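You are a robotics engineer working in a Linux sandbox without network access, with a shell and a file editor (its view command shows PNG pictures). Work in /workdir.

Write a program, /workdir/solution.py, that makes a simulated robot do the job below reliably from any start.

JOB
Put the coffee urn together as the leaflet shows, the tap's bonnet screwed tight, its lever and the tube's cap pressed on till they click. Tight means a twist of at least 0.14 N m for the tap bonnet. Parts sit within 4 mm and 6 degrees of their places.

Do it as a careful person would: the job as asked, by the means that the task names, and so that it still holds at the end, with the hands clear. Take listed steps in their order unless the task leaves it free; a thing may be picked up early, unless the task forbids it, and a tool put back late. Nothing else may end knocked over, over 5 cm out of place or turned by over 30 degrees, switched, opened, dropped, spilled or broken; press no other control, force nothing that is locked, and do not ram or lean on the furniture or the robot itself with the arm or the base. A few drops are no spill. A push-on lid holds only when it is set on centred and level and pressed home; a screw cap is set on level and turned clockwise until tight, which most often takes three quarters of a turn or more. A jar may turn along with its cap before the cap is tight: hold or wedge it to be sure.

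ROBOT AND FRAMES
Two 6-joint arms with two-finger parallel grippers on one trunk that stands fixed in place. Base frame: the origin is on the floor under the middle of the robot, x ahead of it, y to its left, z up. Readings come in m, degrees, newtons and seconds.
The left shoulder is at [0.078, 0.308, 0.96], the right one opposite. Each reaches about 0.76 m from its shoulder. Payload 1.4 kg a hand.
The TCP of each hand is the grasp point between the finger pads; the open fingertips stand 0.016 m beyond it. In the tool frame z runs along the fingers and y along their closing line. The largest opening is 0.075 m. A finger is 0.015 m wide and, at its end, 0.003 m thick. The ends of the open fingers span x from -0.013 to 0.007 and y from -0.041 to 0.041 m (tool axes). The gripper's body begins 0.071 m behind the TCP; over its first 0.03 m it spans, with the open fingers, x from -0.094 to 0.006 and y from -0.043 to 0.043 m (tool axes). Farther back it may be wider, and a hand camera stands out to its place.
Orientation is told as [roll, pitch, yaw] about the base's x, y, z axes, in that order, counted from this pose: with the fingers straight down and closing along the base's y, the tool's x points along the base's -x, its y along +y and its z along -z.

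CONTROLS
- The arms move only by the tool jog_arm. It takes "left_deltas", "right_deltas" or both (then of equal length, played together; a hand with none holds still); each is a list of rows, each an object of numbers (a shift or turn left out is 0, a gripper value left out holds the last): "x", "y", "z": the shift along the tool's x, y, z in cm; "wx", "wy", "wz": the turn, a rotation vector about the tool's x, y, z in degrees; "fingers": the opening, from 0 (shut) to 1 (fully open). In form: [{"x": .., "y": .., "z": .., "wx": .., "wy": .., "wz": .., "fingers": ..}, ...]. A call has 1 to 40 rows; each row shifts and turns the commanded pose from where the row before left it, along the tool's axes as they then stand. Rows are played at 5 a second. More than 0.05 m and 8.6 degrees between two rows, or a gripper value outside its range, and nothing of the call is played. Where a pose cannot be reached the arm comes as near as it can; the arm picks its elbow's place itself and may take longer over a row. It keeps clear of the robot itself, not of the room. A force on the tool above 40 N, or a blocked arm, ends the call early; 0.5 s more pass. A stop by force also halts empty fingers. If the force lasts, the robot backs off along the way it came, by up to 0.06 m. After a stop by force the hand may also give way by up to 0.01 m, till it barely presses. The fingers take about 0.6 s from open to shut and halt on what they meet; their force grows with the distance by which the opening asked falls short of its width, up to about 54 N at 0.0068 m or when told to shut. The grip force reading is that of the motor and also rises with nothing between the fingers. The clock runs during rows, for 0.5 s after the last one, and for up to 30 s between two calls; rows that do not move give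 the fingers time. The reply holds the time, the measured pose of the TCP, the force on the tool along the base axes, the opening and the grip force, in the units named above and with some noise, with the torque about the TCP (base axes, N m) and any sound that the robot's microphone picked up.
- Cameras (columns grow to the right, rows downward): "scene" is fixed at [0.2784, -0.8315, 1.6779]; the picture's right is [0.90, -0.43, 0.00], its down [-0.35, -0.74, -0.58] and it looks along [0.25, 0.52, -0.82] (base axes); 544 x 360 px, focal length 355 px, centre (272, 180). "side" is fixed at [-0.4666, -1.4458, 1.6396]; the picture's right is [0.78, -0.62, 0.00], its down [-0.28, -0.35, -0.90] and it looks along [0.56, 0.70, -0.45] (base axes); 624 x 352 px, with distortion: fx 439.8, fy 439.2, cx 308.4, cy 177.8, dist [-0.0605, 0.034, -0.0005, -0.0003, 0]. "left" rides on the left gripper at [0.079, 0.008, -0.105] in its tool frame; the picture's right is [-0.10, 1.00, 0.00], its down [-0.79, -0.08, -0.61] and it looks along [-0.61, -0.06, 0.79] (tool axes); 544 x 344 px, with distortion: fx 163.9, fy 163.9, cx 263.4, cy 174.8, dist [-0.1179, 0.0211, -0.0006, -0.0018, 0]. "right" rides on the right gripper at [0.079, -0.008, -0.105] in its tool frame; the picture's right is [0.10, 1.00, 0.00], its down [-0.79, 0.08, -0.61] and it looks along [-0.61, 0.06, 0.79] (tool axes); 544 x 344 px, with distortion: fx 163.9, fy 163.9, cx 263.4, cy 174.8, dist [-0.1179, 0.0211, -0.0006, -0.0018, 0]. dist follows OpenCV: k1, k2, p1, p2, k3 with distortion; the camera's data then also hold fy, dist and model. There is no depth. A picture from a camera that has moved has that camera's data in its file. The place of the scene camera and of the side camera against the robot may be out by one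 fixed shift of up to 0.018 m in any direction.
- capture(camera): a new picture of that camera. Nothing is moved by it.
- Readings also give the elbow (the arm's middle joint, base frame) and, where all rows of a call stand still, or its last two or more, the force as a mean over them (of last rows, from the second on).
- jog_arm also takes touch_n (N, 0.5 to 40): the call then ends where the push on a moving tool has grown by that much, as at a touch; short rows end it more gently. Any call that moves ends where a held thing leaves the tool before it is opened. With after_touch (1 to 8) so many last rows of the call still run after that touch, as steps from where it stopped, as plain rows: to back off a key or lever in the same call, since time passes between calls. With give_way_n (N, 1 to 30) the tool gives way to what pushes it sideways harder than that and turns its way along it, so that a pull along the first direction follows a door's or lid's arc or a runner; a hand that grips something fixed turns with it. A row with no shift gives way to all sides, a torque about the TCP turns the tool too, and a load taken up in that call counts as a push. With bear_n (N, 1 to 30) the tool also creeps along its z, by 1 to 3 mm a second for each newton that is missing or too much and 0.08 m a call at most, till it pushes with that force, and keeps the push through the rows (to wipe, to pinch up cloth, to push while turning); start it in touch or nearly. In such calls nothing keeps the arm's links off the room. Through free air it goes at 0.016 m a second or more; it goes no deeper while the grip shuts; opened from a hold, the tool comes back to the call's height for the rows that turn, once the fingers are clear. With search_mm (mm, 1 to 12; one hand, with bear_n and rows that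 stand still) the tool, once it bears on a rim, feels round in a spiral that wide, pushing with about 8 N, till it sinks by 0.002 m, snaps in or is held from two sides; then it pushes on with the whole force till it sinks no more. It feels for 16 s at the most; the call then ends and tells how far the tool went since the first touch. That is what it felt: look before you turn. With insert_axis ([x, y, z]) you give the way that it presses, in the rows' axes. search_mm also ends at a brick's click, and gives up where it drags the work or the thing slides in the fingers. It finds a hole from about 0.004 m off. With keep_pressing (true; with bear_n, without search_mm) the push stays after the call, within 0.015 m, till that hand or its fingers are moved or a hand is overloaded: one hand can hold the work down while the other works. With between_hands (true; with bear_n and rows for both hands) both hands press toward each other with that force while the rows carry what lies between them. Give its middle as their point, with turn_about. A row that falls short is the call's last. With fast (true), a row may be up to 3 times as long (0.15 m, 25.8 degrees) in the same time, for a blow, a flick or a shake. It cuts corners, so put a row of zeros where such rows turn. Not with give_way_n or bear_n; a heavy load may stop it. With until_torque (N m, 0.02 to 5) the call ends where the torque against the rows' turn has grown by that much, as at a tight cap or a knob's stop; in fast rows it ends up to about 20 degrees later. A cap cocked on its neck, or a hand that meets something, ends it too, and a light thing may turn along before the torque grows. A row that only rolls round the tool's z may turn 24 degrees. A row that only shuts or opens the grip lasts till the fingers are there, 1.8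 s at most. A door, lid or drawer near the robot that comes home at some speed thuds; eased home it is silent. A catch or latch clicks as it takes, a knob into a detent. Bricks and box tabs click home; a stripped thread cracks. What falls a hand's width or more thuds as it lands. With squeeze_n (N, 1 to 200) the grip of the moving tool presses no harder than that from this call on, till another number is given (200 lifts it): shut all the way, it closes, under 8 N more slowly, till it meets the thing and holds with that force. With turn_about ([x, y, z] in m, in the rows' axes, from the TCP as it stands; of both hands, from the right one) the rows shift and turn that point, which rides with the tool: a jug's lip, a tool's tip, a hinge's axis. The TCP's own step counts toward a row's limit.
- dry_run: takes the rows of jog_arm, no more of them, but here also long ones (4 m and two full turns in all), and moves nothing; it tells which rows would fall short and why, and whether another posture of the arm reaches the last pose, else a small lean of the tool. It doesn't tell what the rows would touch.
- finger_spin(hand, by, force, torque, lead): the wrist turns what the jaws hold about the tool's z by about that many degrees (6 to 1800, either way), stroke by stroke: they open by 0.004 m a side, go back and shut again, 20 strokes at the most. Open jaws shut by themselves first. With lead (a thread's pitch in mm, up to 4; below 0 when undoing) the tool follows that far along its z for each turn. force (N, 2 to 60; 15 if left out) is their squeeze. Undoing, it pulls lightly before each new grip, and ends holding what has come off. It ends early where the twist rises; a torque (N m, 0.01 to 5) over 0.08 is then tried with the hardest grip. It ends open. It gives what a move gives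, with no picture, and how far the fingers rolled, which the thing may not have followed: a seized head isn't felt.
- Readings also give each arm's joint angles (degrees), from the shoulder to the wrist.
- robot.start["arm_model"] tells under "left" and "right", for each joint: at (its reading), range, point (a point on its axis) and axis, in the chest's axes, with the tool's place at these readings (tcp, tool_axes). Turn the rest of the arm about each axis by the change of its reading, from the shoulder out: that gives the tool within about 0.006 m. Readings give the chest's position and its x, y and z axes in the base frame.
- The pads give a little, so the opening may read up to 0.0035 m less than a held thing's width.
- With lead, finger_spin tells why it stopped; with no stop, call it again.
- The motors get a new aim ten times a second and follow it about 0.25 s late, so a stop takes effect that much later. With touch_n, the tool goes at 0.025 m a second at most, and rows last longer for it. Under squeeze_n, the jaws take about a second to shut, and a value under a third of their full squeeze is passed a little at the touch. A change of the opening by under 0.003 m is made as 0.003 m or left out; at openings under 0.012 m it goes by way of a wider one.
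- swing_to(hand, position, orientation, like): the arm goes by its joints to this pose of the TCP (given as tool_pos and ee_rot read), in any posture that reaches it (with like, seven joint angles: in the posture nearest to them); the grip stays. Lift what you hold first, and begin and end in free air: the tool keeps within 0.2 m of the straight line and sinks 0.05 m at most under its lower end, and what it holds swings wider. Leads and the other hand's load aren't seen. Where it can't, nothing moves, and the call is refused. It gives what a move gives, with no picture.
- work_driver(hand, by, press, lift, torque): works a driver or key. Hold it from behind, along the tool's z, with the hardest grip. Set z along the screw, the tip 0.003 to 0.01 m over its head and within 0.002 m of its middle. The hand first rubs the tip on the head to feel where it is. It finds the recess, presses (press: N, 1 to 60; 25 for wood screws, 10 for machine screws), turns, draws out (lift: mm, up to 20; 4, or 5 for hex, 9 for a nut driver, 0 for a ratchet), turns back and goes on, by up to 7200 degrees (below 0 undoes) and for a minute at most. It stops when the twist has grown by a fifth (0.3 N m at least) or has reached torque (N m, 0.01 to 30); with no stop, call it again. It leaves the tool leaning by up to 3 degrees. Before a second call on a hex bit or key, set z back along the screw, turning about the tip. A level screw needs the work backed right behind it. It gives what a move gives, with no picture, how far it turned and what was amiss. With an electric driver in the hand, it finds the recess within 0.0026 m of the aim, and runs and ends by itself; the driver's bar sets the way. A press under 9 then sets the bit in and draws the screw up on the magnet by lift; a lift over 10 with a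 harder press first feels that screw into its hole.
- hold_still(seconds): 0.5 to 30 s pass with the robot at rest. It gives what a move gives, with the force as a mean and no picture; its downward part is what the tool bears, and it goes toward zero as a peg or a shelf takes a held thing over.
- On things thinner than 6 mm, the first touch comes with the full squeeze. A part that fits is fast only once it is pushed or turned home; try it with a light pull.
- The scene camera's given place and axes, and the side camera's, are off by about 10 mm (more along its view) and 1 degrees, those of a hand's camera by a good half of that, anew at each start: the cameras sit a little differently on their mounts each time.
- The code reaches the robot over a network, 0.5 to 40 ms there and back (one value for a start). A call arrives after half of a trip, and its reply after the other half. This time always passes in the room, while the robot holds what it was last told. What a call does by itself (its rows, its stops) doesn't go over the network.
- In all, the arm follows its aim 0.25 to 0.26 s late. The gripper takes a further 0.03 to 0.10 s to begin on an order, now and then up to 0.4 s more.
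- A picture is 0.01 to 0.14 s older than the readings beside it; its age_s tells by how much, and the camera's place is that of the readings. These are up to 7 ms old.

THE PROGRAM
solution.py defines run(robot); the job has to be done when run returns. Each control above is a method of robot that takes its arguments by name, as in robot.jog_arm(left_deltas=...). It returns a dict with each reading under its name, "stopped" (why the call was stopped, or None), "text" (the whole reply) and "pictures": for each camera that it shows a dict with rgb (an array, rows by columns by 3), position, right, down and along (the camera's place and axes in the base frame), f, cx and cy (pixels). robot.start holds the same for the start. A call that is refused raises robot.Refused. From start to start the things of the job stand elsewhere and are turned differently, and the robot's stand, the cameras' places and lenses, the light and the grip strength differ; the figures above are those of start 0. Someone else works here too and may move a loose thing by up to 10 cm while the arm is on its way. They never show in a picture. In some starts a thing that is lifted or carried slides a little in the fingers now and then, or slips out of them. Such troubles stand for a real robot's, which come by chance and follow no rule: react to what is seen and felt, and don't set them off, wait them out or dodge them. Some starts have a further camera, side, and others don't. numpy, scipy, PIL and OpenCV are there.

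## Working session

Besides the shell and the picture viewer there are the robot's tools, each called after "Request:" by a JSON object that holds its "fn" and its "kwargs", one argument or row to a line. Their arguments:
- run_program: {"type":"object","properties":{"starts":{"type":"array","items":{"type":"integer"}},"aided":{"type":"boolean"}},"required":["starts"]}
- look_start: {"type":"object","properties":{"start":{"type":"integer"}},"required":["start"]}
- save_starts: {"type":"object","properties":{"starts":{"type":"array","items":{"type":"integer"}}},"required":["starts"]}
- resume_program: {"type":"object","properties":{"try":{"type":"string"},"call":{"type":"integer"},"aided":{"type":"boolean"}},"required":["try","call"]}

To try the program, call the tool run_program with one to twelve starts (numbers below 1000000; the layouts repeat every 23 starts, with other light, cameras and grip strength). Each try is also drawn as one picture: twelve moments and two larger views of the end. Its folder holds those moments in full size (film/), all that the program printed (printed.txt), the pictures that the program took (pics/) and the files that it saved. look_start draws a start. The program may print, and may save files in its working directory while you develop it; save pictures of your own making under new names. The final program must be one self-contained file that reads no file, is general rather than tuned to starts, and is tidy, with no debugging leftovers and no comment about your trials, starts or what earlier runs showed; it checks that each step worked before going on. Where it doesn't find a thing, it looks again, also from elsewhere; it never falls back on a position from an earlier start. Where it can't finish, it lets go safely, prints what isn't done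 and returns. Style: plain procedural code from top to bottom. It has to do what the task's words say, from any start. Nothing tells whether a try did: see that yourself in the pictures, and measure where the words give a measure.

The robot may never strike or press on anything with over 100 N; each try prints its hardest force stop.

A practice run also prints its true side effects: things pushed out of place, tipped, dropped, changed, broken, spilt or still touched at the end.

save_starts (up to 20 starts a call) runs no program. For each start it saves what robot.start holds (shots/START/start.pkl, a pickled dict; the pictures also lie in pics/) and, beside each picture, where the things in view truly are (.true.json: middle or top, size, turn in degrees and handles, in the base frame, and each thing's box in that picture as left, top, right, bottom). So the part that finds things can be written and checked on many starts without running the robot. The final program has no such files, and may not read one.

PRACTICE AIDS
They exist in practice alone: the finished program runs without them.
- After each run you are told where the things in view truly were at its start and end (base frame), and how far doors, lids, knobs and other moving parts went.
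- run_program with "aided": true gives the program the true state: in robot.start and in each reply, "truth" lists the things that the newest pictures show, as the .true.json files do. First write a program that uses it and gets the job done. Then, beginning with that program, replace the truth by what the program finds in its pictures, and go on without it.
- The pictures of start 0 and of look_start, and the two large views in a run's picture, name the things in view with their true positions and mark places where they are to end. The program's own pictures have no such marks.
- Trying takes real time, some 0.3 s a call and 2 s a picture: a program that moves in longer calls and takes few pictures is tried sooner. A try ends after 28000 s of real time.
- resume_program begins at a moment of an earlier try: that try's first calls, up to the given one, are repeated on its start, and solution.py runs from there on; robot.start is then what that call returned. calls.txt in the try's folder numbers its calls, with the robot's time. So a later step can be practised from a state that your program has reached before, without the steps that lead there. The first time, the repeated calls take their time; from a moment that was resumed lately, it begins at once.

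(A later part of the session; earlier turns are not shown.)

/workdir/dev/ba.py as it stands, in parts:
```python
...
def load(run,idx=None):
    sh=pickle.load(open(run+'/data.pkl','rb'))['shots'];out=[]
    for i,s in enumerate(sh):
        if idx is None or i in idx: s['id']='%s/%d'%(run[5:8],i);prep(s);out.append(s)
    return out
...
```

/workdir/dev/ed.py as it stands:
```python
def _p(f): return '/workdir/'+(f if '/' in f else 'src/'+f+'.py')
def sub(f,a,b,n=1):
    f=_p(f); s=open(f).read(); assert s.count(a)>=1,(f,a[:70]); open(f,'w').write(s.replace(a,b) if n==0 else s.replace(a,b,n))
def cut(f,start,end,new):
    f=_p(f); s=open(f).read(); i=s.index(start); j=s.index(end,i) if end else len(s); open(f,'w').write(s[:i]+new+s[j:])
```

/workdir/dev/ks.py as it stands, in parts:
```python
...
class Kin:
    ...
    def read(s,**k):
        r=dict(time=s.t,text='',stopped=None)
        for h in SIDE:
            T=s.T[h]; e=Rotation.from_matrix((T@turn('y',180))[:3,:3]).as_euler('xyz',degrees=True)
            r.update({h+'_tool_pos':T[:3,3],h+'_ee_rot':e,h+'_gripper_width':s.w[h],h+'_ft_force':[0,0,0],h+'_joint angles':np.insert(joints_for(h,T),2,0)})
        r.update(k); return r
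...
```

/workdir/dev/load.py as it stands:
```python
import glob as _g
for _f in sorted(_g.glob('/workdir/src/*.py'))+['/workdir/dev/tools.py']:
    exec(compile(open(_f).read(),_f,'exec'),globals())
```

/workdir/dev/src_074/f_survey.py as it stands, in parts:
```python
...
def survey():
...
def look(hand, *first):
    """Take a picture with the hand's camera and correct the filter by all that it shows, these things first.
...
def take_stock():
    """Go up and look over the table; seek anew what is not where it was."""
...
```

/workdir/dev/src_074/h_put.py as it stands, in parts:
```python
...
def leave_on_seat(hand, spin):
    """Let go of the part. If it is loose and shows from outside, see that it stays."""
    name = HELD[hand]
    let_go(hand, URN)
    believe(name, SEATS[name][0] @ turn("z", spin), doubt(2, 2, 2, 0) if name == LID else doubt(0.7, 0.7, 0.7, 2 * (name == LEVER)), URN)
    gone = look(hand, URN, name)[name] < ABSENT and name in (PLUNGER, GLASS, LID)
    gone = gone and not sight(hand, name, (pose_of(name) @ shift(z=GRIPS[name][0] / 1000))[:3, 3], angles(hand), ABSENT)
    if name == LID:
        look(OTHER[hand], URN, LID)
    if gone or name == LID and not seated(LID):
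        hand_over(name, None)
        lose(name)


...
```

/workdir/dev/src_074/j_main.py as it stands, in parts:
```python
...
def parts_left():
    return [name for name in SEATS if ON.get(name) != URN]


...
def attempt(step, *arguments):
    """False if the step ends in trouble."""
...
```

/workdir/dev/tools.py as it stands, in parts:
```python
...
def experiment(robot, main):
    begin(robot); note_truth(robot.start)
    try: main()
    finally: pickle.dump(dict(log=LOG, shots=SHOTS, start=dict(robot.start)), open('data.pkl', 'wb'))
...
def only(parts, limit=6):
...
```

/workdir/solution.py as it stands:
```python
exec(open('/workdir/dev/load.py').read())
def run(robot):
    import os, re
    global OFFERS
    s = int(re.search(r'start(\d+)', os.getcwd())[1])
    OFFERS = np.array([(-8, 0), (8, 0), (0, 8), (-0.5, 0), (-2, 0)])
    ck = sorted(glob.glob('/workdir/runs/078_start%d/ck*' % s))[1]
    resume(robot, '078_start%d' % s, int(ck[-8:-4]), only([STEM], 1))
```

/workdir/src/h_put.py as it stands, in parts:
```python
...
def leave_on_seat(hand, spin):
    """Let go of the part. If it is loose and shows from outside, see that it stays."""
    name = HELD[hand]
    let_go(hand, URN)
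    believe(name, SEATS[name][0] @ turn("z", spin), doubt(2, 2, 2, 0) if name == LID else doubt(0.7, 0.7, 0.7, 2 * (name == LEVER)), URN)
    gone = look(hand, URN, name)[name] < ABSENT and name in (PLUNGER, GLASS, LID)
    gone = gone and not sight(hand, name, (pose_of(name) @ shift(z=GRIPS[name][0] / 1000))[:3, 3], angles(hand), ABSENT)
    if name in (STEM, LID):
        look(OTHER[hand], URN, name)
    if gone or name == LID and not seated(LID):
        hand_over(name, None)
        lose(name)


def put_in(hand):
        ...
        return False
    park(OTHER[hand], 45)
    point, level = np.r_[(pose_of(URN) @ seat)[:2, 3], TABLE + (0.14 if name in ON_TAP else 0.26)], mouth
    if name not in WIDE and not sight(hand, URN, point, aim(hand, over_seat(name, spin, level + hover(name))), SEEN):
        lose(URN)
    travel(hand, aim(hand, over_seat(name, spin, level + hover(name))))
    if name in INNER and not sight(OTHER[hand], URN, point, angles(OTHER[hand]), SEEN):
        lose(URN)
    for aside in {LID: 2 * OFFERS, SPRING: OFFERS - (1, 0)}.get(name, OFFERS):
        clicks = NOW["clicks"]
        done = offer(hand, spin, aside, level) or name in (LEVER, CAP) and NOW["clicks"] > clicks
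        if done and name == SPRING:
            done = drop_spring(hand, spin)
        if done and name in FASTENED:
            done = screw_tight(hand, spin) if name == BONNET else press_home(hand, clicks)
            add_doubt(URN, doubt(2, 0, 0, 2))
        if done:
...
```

View /workdir/pics/a.png

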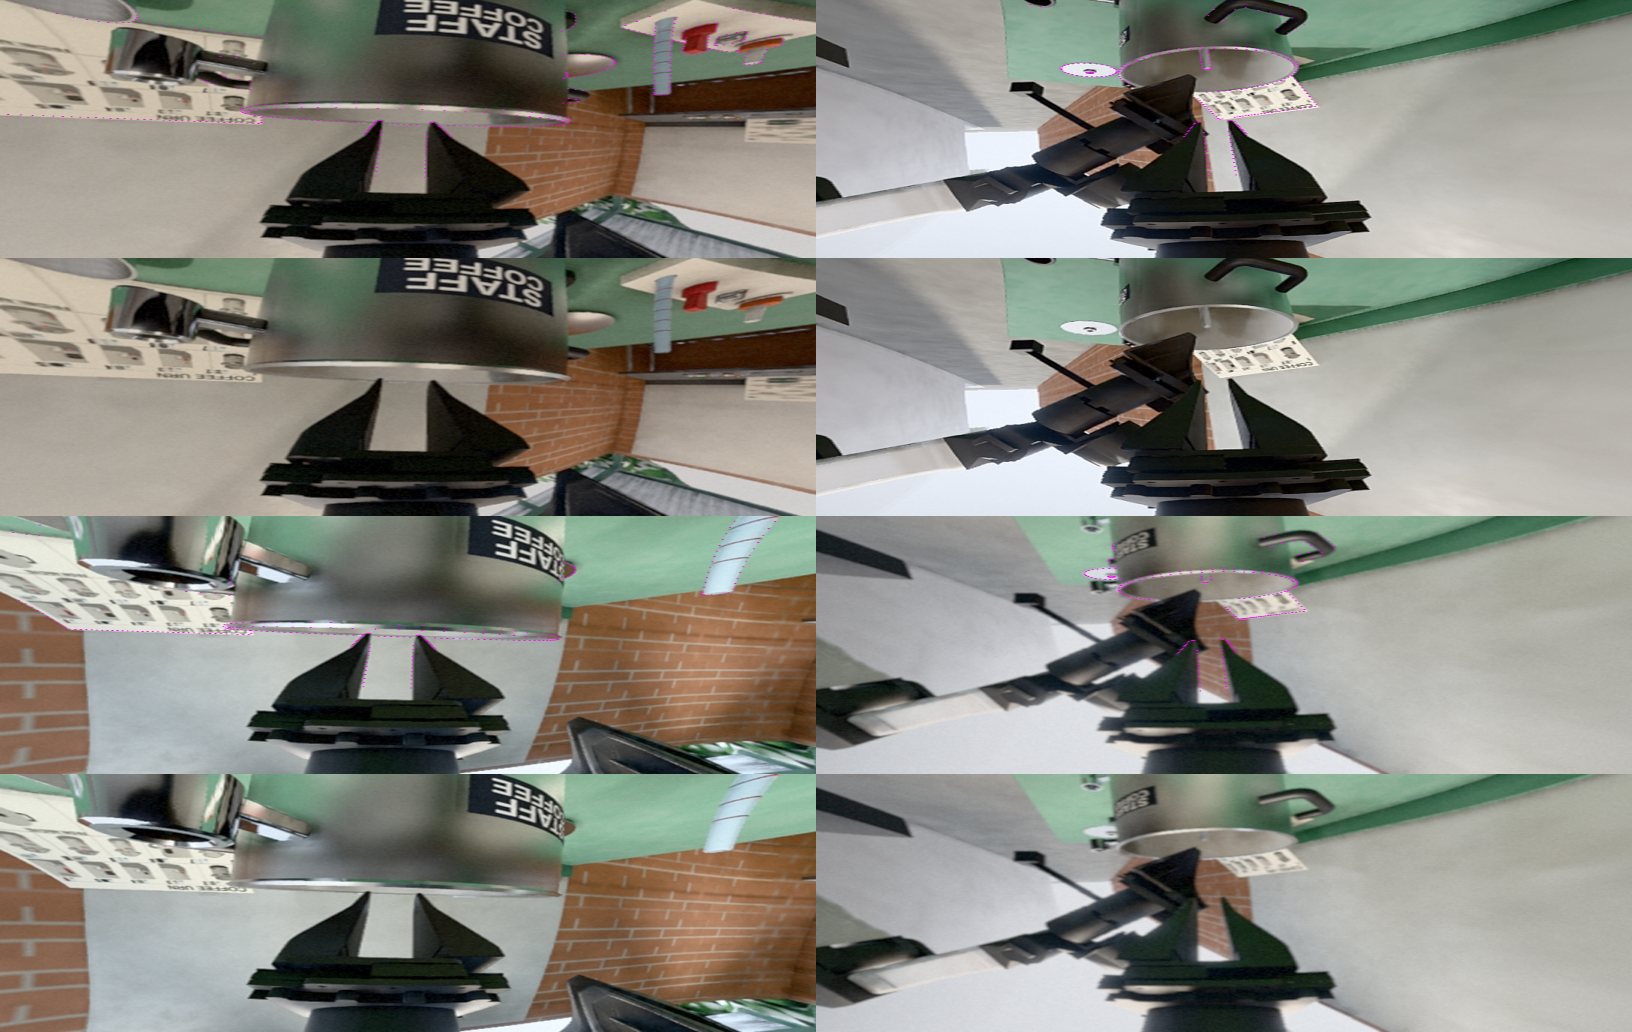

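```bash
cd /workdir && python3 - <<'E'
exec(open('/workdir/dev/ed.py').read())
sub('h_put','''    if name in (STEM, LID):
        look(OTHER[hand], URN, name)
''','''    if name == LID:
        look(OTHER[hand], URN, LID)
''')
sub('h_put','{LID: 2 * OFFERS, SPRING: OFFERS - (1, 0)}','{STEM: 2 * OFFERS, LID: 2 * OFFERS, SPRING: OFFERS - (1, 0)}')
E
cat dev/ks.sh; time dev/ks.sh 0 23 | cut -c1-60
```

```text
#!/bin/bash
export OMP_NUM_THREADS=1 OPENBLAS_NUM_THREADS=1
cd /workdir
timeout 560 python3 dev/ks.py "range($1,$2,2)" > /tmp/k0.txt 2>&1 &
timeout 560 python3 dev/ks.py "range($1+1,$2,2)" > /tmp/k1.txt 2>&1
wait; cat /tmp/k0.txt /tmp/k1.txt
The urn is put together.
0 ok 500s sim 9s cpu R:stem25 (down 0.48 -0.42) R:urn50 (tap
The urn is put together.
2 ok 544s sim 12s cpu L:cap25 (down 0.54 0.26) L:urn20 (tap 
The urn is put together.
4 ok 556s sim 12s cpu R:cap20 (down 0.48 -0.28) R:urn62 (han
The urn is put together.
6 ok 561s sim 11s cpu R:urn70 (handle 0.63 -0.11 105) L:urn7
The urn is put together.
8 ok 514s sim 7s cpu L:urn71 (handle 0.54 0.01 120) L:plun30
The urn is put together.
10 ok 560s sim 14s cpu R:cap5 (down 0.40 -0.40) R:urn50 (tap
The urn is put together.
12 ok 541s sim 13s cpu R:stem80 (down 0.66 -0.38) R:urn70 (t
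The urn is put together.
14 ok 613s sim 18s cpu R:stem30 (down 0.58 -0.44) L:cap15 (d
The urn is put together.
16 ok 480s sim 8s cpu L:urn70 (tap 0.56 -0.02 159) L:plun30 
The urn is put together.
18 ok 481s sim 8s cpu L:urn60 (tap 0.52 0.04 -178) L:plun35 
The urn is put together.
20 ok 515s sim 10s cpu L:urn70 (handle 0.63 0.04 -127) R:urn
The urn is put together.
22 ok 510s sim 9s cpu R:urn30 (tap 0.53 -0.07 177) L:plun35 
The urn is put together.
1 ok 530s sim 8s cpu R:bonn15 (down 0.48 -0.18) R:urn45 (han
The urn is put together.
3 ok 482s sim 8s cpu L:urn20 (tap 0.55 -0.02 -172) L:plun30 
The urn is put together.
5 ok 515s sim 6s cpu R:urn62 (handle 0.58 0.09 97) L:plun30 
The urn is put together.
7 ok 493s sim 7s cpu R:urn60 (tap 0.54 -0.00 -173) L:plun30 
The urn is put together.
9 ok 509s sim 10s cpu R:urn75 (handle 0.61 0.08 -129) R:urn4
The urn is put together.
11 ok 502s sim 10s cpu R:bonn35 (down 0.52 -0.34) R:urn70 (t
The urn is put together.
13 ok 513s sim 7s cpu L:urn57 (handle 0.52 0.48 94) L:urn70 
The urn is put together.
15 ok 593s sim 14s cpu R:bonn25 (down 0.50 -0.40) R:cap30 (d
The urn is put together.
17 ok 612s sim 14s cpu R:cap20 (down 0.52 -0.38) R:bask30 (d
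The urn is put together.
19 ok 574s sim 11s cpu L:bonn10 (down 0.44 0.08) R:stem25 (d
The urn is put together.
21 ok 487s sim 7s cpu R:urn60 (tap 0.54 -0.07 164) L:plun30 
real	2m11.705s
user	3m38.281s
sys	0m12.411s
```

```bash
cd /workdir && cat src/j_main.py src/g_handle.py | cut -c1-200; cat dev/stub.sh; grep -n "def only" -A22 dev/load.py | cut -c1-160
```

```text
# ---------------------------------------------------------------- the job

def parts_left():
    return [name for name in SEATS if ON.get(name) != URN]


def swap_ends(name):
    """Take the part's other end for its top."""
    swap, change = shift(z=HEIGHT[name]) @ turn("x", 180), np.eye(6 * len(SLOTS))
    change[SLOT[name], SLOT[name]] = adjoint(inverse(swap))
    POSE[name], NOW["doubt"] = POSE[name] @ swap, change @ NOW["doubt"] @ change.T


def move_for(hand, name):
    """Move a part to a place from where this hand can put it in. False if there is no way."""
    return set_aside(name, [hand], suits=lambda place: best_hold(hand, name, place)["both"] > 0.6)


def fetch(name):
    """Take a part so that it can be put in. If no hand can do both, first move the part or the urn."""
    fussy = 0
    for _ in range(9):
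        if not sure(name):
            raise Trouble(f"the {name} is not found")
        if name in (SPRING, GLASS) and lies(pose_of(name)) and all(best_hold(hand, name)["both"] < 0.5 for hand in SIDE):
            swap_ends(name)
        options = {hand: best_hold(hand, name) for hand in SIDE}
        both, taker = (max(SIDE, key=lambda hand: options[hand][key]) for key in ("both", "taking"))
        if options[both]["both"] > 0.3:
            return take(both, name, options[both]["hold"])
        if options[taker]["taking"] < 0.5 and (name == LID and stroke_lid_near() or make_room(parts_left())):
            continue
        putters = sorted(SIDE, key=lambda hand: -options[hand]["putting"] - 0.2 * (hand == taker))
        if not any(options[hand]["putting"] > 0.5 and move_for(hand, name) for hand in putters):
            fussy = min(fussy + 1, 3)
            bring_urn_near(parts_left(), fussy)
    raise Trouble(f"the {name} cannot be taken so that it goes in")


def put_away(hand):
    set_down(hand, free_places(HELD[hand], [hand]))


def next_step():
    """Go on from whatever state the work is in, till the next part is in."""
    name = parts_left()[0]
    for hand in list(HELD):
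        check_hold(hand)
    take_stock()
    if name not in FASTENED and sure(name) and ON[name] is None and seated(name):
        return hand_over(name, URN)
    for hand in list(HELD):
        if HELD[hand] != name or not NOW["urn is near"]:
            put_away(hand)
    if not NOW["urn is near"]:
        bring_urn_near(parts_left())
        NOW["urn is near"] = True
    if not HELD:
        fetch(name)
    if not put_in(ON[name]):
        if name in (BONNET, CAP) and name in DROPPED:
            swap_ends(name)
        if name != GLASS:
            put_away(ON[name])
        raise Trouble(f"the {name} did not go in")


def attempt(step, *arguments):
    """False if the step ends in trouble."""
    try:
        step(*arguments)
    except (Trouble, ValueError) as trouble:
        print("Setback:", trouble)
        return False
    return True


def run(robot):
    begin(robot)
    NOW.update({"urn is near": False, "setbacks": 0, "bare": []})
    attempt(survey)
    while parts_left() and NOW["setbacks"] < 8:
        NOW["setbacks"] = 0 if attempt(next_step) else NOW["setbacks"] + 1
    for hand in list(HELD):
        attempt(put_away, hand)
    for hand in SIDE:
        attempt(park, hand, 45)
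    print(f"Not done: the urn still lacks the {', '.join(parts_left())}." if parts_left() else "The urn is put together.")


# ---------------------------------------------------------------- taking hold

# Where the pads hold a thing: height on its axis, its width there, how far beyond the TCP (mm); and the squeeze (N).
GRIPS = {PLUNGER: (48, 9.2, 9, 40), SPRING: (11.5, 16.6, 11, 50), BONNET: (11.5, 42.5, 11, 40), LEVER: (11, 19.4, 11, 50), GLASS: (169, 12, 10, 45),
         CAP: (16, 29.2, 8, 50), STEM: (181, 9.8, 7, 50), BASKET: (62, 18, 7, 50), SPREADER: (13.5, 31.5, 12, 40), LID: (41, 35, 9, 50)}
LOWER_GRIPS = {GLASS: [125, 88], STEM: [140, 80, 45]}   # where else a long thing may be held once it has fallen over
PITCHES, HEADINGS = np.r_[0:50:5, 50:65:2.5, 65:81:5], np.arange(0.0, 360, 10)


def all_holds(name, pose):
    """The tool's poses in the axes of a thing that it holds, by pitch and heading.
    A thing that lies may be taken from either end; the fingertips stay off the table."""
    height, _, beyond, _ = GRIPS[name]
    heights, pitches = ([height] + LOWER_GRIPS.get(name, []), np.r_[-135:-20:5, 25:136:5]) if lies(pose) else ([height], PITCHES)
    holds = pointing(HEADINGS[None, :], pitches[:, None]) @ shift(0.002, 0, -beyond / 1000)
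    tools = np.concatenate([pose @ shift(z=height / 1000) @ holds for height in heights])
    tips = carry(tools, np.array([[-0.005, 0, 0.016], [0.004, 0, 0.016]]))[..., 2].min(-1)
    return inverse(pose) @ shift(z=np.maximum(carry(pose, SKINS[name])[:, 2].min() + 0.001 - tips, 0)) @ tools


def gape(name):
    """The opening with which the fingers go round a thing."""
    return GRIPS[name][1] / 1000 + 0.016


def backed(tool, distance):
    """The tool drawn back square to its closing line, half along the fingers and half upward."""
    return tool @ shift(*np.moveaxis(distance * unit(tool[..., 2, :3] * [1, 0, 1] - [0, 0, 1]), -1, 0))


def ease(hand, tools, solids, width):
    """How comfortably the arm passes through each row of tool poses: up to 2, below 0 where its margins are short, and -1 where it has none."""
    q = aim(hand, tools)
    joints = slack(q).min(-1)
    merit, able = np.full(joints.shape, -1.0), joints > 0
    if able.any():
        balls = hand_balls(width)
        far = length(balls[:, :3]) > 0.045 + width / 4
        body, tips = (clearance(hand, q[able].reshape(-1, 6), solids, b).reshape(-1, q.shape[-2]).min(1) for b in (balls[far], balls[~far]))
        twist = (np.abs(q[able][:, 0, 4] - 90) + np.abs(q[able][:, 0, 5])) / 1000
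        short = np.clip(np.min([joints[able] / 3, body / 0.004, tips / 0.001], 0), 0, 1) - 1
        merit[able] = np.where(short < 0, short, np.minimum(joints[able] / 25, 1) + np.minimum(body / 0.025, 1) - twist)
    return merit


def ease_of_taking(hand, name, pose, holds, away=()):
    """For a thing that stands at this pose, perhaps with some others thought away."""
    tools, solids = pose @ holds, room({name: pose, **dict.fromkeys(away)})
    return ease(hand, np.stack([tools, shift(z=0.035) @ tools, backed(tools, 0.045)], -3), solids, gape(name))


def varied(merit):
    """After a setback, chance has a say among the good choices."""
    return merit + (merit > 0.5) * RANDOM.uniform(0, 0.15 * NOW["setbacks"], merit.shape)


def approach(hand, name, hold, width):
    """Go, looking twice on the way, till the open fingers stand round a thing."""
    def goal():
        return pose_of(name) @ hold

    park(OTHER[hand], 45)
    set_fingers(hand, width)
    views = aim(hand, np.array([backed(goal(), far) @ turn("y", -more) for far in (0.13, 0.1, 0.07) for more in (0, 15)] + [backed(goal(), 0.045)]))
    travel(hand, views[np.argmax(np.minimum(clearance(hand, views, room(), tool_balls(hand)), 0.02))])
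    expect(hand, name)
    travel(hand, aim(hand, backed(goal(), 0.04)), 0.01)
    expect(hand, name)
    glide(hand, backed(goal(), 0.008))
    glide(hand, goal())


def seat_in_fingers(hand, name):
    """The pads have centred the thing and set it square to their closing line."""
    hand_over(name, hand)
    HELD[hand], height = name, (inverse(POSE[name]) @ shift(-0.002, 0, GRIPS[name][2] / 1000))[2, 3]
    closing = POSE[name][1, :3]
    lean = unit(np.cross(UP, closing))
    centred = POSE[name] @ shift(z=height) @ nudge(np.r_[0, 0, 0, -closing[2] * lean]) @ shift(z=-height)
    centred[1, 3] = 0
    fixed = np.array([np.r_[closing, 0, 0, 0] / 0.0002, np.r_[0, 0, 0, lean] / 0.005])
    add_doubt(name, doubt(0.5, 0.5, 1, 0) + 400 * np.linalg.pinv(fixed.T @ fixed))
    correct(hand, name, centred, fixed.T @ fixed)


def holding(hand):
    return abs(1000 * opening(hand) - GRIPS[HELD[hand]][1] + 1) < 4


def check_hold(hand):
    """If the thing has slipped out, it is to be sought below the hand."""
    if not holding(hand):
        name = HELD[hand]
        ASTRAY.add(name)
        DROPPED.add(name)
        believe(name, upright(pose_of(name)), doubt(20, 0.3, 0.1, 0))
        let_go(hand, None)
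        raise Trouble(f"the {name} has slipped out of the {hand} hand")


def take(hand, name, hold):
    approach(hand, name, hold, gape(name))
    set_fingers(hand, 0, squeeze_n=GRIPS[name][3])
    seat_in_fingers(hand, name)
    check_hold(hand)
    glide(hand, shift(z=0.035) @ tool_pose(hand), 0.012)
    check_hold(hand)
    look(hand, name)


def let_go(hand, carrier):
    name = HELD.pop(hand)
    hand_over(name, carrier)
    set_fingers(hand, gape(name))
    slide(hand, backed(tool_pose(hand), 0.045))


def upright(pose):
    return standing(pose[0, 3], pose[1, 3], bearing(pose[:, 0]))


def place_for(hand, places):
    """The first of these poses for the held thing that suits the hold, turned as suits best, and from how high it has to be let go."""
    name, solids = HELD[hand], room()
    for drop in (0, 0.008, 0.02, 0.04):
        for place in places:
            poses = place @ turn("z", HEADINGS)
            tools = shift(z=drop) @ poses @ inverse(POSE[name])
            merit = varied(ease(hand, np.stack([tools, shift(z=0.035) @ tools, backed(tools, 0.045)], -3), solids, gape(name)))
            merit[distances(solids, carry(shift(z=0.012) @ poses, SKINS[name])).min(1) < 0.01] = -1
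            if merit.max() > 0.5:
                return poses[merit.argmax()], drop
    raise Trouble(f"there is no free place for the {name}")


def set_down(hand, places):
    name, (pose, drop) = HELD[hand], place_for(hand, places)
    travel(hand, aim(hand, shift(z=drop + 0.035) @ pose @ inverse(POSE[name])))
    check_hold(hand)
    look(hand, name)
    glide(hand, shift(z=drop + 0.008) @ pose @ inverse(POSE[name]))
    lower(hand, shift(z=drop - 0.002) @ pose @ inverse(POSE[name]))
    let_go(hand, None)
    believe_resting(name, pose)
    expect(hand, name)


def free_places(name, hands, keep_off=()):
    """Poses on the table for a thing, the best first: far from all others and from the balls to keep off, and handy for these hands.
    It stands (but the sight tube is too slender), or else it lies across the last of these arms."""
    radius = length(SKINS[name][:, :2]).max()
    spots = standing(*np.mgrid[0:1:0.02, -1:1:0.02].reshape(2, -1))
    reach = np.array([length(spots[:, :2, 3] - shoulder(hand)[:2]) for hand in hands])
    usable = (on_table(spots[:, :3, 3]) > min(radius - 0.01, 0.045)) & (reach.min(0) > 0.27) & (reach.max(0) < 0.62)
    spots, reach = spots[usable], reach[:, usable]
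    axis = spots[:, None, :3, 3] + UP * np.array([0.01, 0.06, 0.11])[:, None]
    others = solids_of({other: pose for other, pose in placed_things().items() if other != name})
    gap = distances(others, axis).min(1)
    for ball in keep_off:
        gap = np.minimum(gap, length(axis - ball[:3]).min(1) - ball[3])
    gap -= max(radius + 0.012, 0.04)
    order = np.argsort(np.abs(reach - 0.44).max(0) - 4 * np.minimum(gap, 0.05))
    spots = spots[order[gap[order] > 0]]
    lying = [spot @ turn("z", bearing(spot[:3, 3] - shoulder(hands[-1])) + across) @ rest(name, *RESTS[name][0])
             for spot in spots[:120:4] for across in (-100, 100)]
    return list(spots[:40]) * (name != GLASS) + lying * (name not in WIDE)


def set_aside(name, also_for=(), keep_off=(), suits=lambda place: True):
    """Move a thing to a free place that suits, where these hands can take it too. False if there is no way."""
    holds = all_holds(name, pose_of(name))
    for hand in (nearer_hand(name), OTHER[nearer_hand(name)]):
        taking, places = ease_of_taking(hand, name, pose_of(name), holds), free_places(name, [hand, *also_for], keep_off)
        for k, place in enumerate(places if taking.max() > 0 else ()):
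            merit = varied(np.minimum(taking, ease_of_taking(hand, name, place, holds).max(1, keepdims=True)) + 0.1 * taking)
            if merit.max() > 0.5 and suits(place):
                take(hand, name, holds.reshape(-1, 4, 4)[merit.argmax()])
                set_down(hand, places[k:])
                return True
    return False


def nearer_hand(name):
    return min(SIDE, key=lambda hand: length(pose_of(name)[:3, 3] - shoulder(hand)))


def stroke_lid_near():
    """Stroke the lid a little toward the nearer hand: the fingertips catch at the foot of its dome. False if there is no way."""
    pose, hand = pose_of(LID), nearer_hand(LID)
    way = unit((shoulder(hand) - pose[:3, 3]) * [1, 1, 0])
    headings, pitches = np.reshape(np.meshgrid(np.arange(-30, 31, 10), PITCHES), (2, -1))
    holds = turn("z", bearing(way) - bearing(pose[:, 0])) @ shift(0.07, 0, 0.021) @ pointing(180 + headings, pitches) @ shift(-0.004, 0, -0.016)
    merit = ease_of_taking(hand, LID, pose, holds) - (pitches + np.abs(headings)) / 200
    if merit.max() < 0 or distances(room({LID: None}), carry(shift(*(0.015 * way + 0.012 * UP)) @ pose, SKINS[LID])).min() < 0.005:
        return False
    approach(hand, LID, holds[merit.argmax()], 0.014)
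    lower(hand, shift(z=-0.007) @ tool_pose(hand))
    tow(hand, shift(*np.linspace(0 * way, 0.045 * way, 9).T) @ tool_pose(hand), -13)
    believe(LID, shift(*0.008 * way) @ pose_of(LID), doubt(5, 0.3, 0.1, 0))
    glide(hand, backed(tool_pose(hand), 0.07))
    expect(hand, LID)
    return True
#!/bin/bash
printf "exec(open('/workdir/dev/load.py').read())\nrun = full\n" > /workdir/solution.py
```

```bash
cd /workdir && cat runs/078_start168/solution.py | cut -c1-160 | head -20; grep -n "only" -A14 dev/*.py | cut -c1-160 | head -50
```

```text
exec(open('/workdir/dev/load.py').read())
def main():
    global OFFERS
    NOW.update({"urn is near": True, "setbacks": 0, "bare": []})
    survey(); take_stock(); bring_urn_near(parts_left())
    OFFERS = OFFERS - (5, 0)
    only([STEM], 1)()
def run(robot): experiment(robot, main)
dev/ba.py:12:def samples(s,SH,only=None):
dev/ba.py-13-    C=cam_of(s);things={n:(SH[n],p,rz(y)) for n,(p,y) in s['poses'].items()};out={}
dev/ba.py-14-    for n,(parts,p,R) in things.items():
dev/ba.py:15:        if only and n not in only: continue
dev/ba.py-16-        (P,T,O,cue,ok,j),cnt=edges(parts,p,R,C.pos,f=C.f[0]);uv,nr=normals(C,P,T,O);ok&=inview(C,P,uv,s['mask'])
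dev/ba.py-17-        ok[ok]=visible(things.values(),C.pos,P[ok],O[ok])
dev/ba.py-18-        if ok.sum(): out[n]=dict(P=P[ok],uv=uv[ok],n=nr[ok],cue=cue[ok],ok=ok,cnt=cnt,j=j[ok])
dev/ba.py-19-    return out
dev/ba.py-20-def coarse(s,SH,rng=7,st=1.):
dev/ba.py-21-    M=samples(s,SH)
dev/ba.py-22-    if not M: return
dev/ba.py-23-    P,n,cue=[np.concatenate([m[k] for m in M.values()]) for k in('P','n','cue')]
dev/ba.py-24-    w=np.concatenate([np.full(len(m['P']),len(m['P'])**-0.5) for m in M.values()])
dev/ba.py-25-    g=cv2.GaussianBlur(s['img'],(0,0),1.5);g/=cv2.GaussianBlur(g.mean(2),(0,0),4)[...,None]+30
dev/ba.py-26-    gx,gy=cv2.Sobel(g,-1,1,0)/8,cv2.Sobel(g,-1,0,1)/8;C=cam_of(s)
dev/ba.py-27-    G=np.array(list(itertools.product(np.arange(-rng,rng+.1,st),repeat=3)));sc=[]
dev/ba.py-28-    for ch in np.array_split(G,10):
dev/ba.py-29-        Rm=Rot.from_rotvec(ch,degrees=True).as_matrix();Q=np.einsum('nj,kji->kni',P-C.pos,Rm)+C.pos;uv=C.px(Q).astype(np.float32)
--
dev/cand_074.py:1267:    if need be. A thing that is only doubted stays where it was unless it is found at another place. Gives the pictures."""
dev/cand_074.py-1268-    pictures = list(pictures)
dev/cand_074.py-1269-    ASTRAY.update(doubted)
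dev/cand_074.py-1270-    for stations in ([-40, 0, 45], [-20, 20, 70], [-50, -10, 35]):
dev/cand_074.py-1271-        if ASTRAY:
dev/cand_074.py-1272-            pictures += look_round(stations) + [photograph("scene")]
dev/cand_074.py-1273-            lost = [name for name in GRIPS if name in ASTRAY and name in POSE and name not in doubted]
dev/cand_074.py-1274-            for name in [name for name in SEARCH if name in ASTRAY and name not in lost]:
dev/cand_074.py-1275-                find(name, pictures)
dev/cand_074.py-1276-            ASTRAY.difference_update(doubted)
dev/cand_074.py-1277-            for name in lost:
dev/cand_074.py-1278-                recover(name, pictures)
dev/cand_074.py-1279-    ASTRAY.discard(LEAFLET)
dev/cand_074.py-1280-    return pictures
dev/cand_074.py-1281-
--
dev/cand_074.py:1312:    """Follow a thing between the pads. It may have slid down, and perhaps swivelled, which only the long things show well."""
dev/cand_074.py-1313-    add_doubt(name, doubt(0.1, 0.1, 0.1, 0) + slipping(name, 0.2, 0.1, 0.4))
dev/cand_074.py-1314-    below = {LEVER: -1, BONNET: 0.4, CAP: 0.4, BASKET: 0.6, SPREADER: 0.6, LID: 0.6}.get(name, 0.85)
dev/cand_074.py-1315-    moves = [(slipping(name, 5, 0.3, 0.7), 0.85), (slipping(name, 5, 0.5, 4), below), (slipping(name, 5, 2, 12), below)]
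dev/cand_074.py-1316-    return np.nan if name == SPRING else observe(picture, name, IN_HAND.get(name), moves)
dev/cand_074.py-1317-
dev/cand_074.py-1318-
dev/cand_074.py-1319-def look(hand, *first):
dev/cand_074.py-1320-    """Take a picture with the hand's camera and correct the filter by all that it shows, these things first.
dev/cand_074.py-1321-    Gives for each thing the share of its edges that agree."""
dev/cand_074.py-1322-    picture, shares = photograph(hand), {}
dev/cand_074.py-1323-    in_sight = [name for name in SHAPES if sure(name) and name != LEAFLET and (ON[name] != URN or name in (BONNET, LEVER, GLASS, CAP))]
dev/cand_074.py-1324-    for name in dict.fromkeys(list(first) + in_sight):
dev/cand_074.py-1325-        solids = UP_CLOSE.get(name) if length(relative(hand, name)[0][:3, 3]) < 0.2 and not lies(pose_of(name)) else None
dev/cand_074.py-1326-        moves = [(doubt(3, 0, 0, 2) if name == URN else doubt(8, 0, 0, 0, POSE[name]), 0.85)] * (name in first and ON[name] is None)
```

```bash
cd /workdir && cat > solution.py <<'E'
exec(open('/workdir/dev/load.py').read())
def main():
    NOW.update({"urn is near": True, "setbacks": 0, "bare": []})
    survey(); take_stock(); attempt(bring_urn_near, parts_left())
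    only([STEM], 3)()
def run(robot): experiment(robot, main)
E
```

```text
(no output)
```

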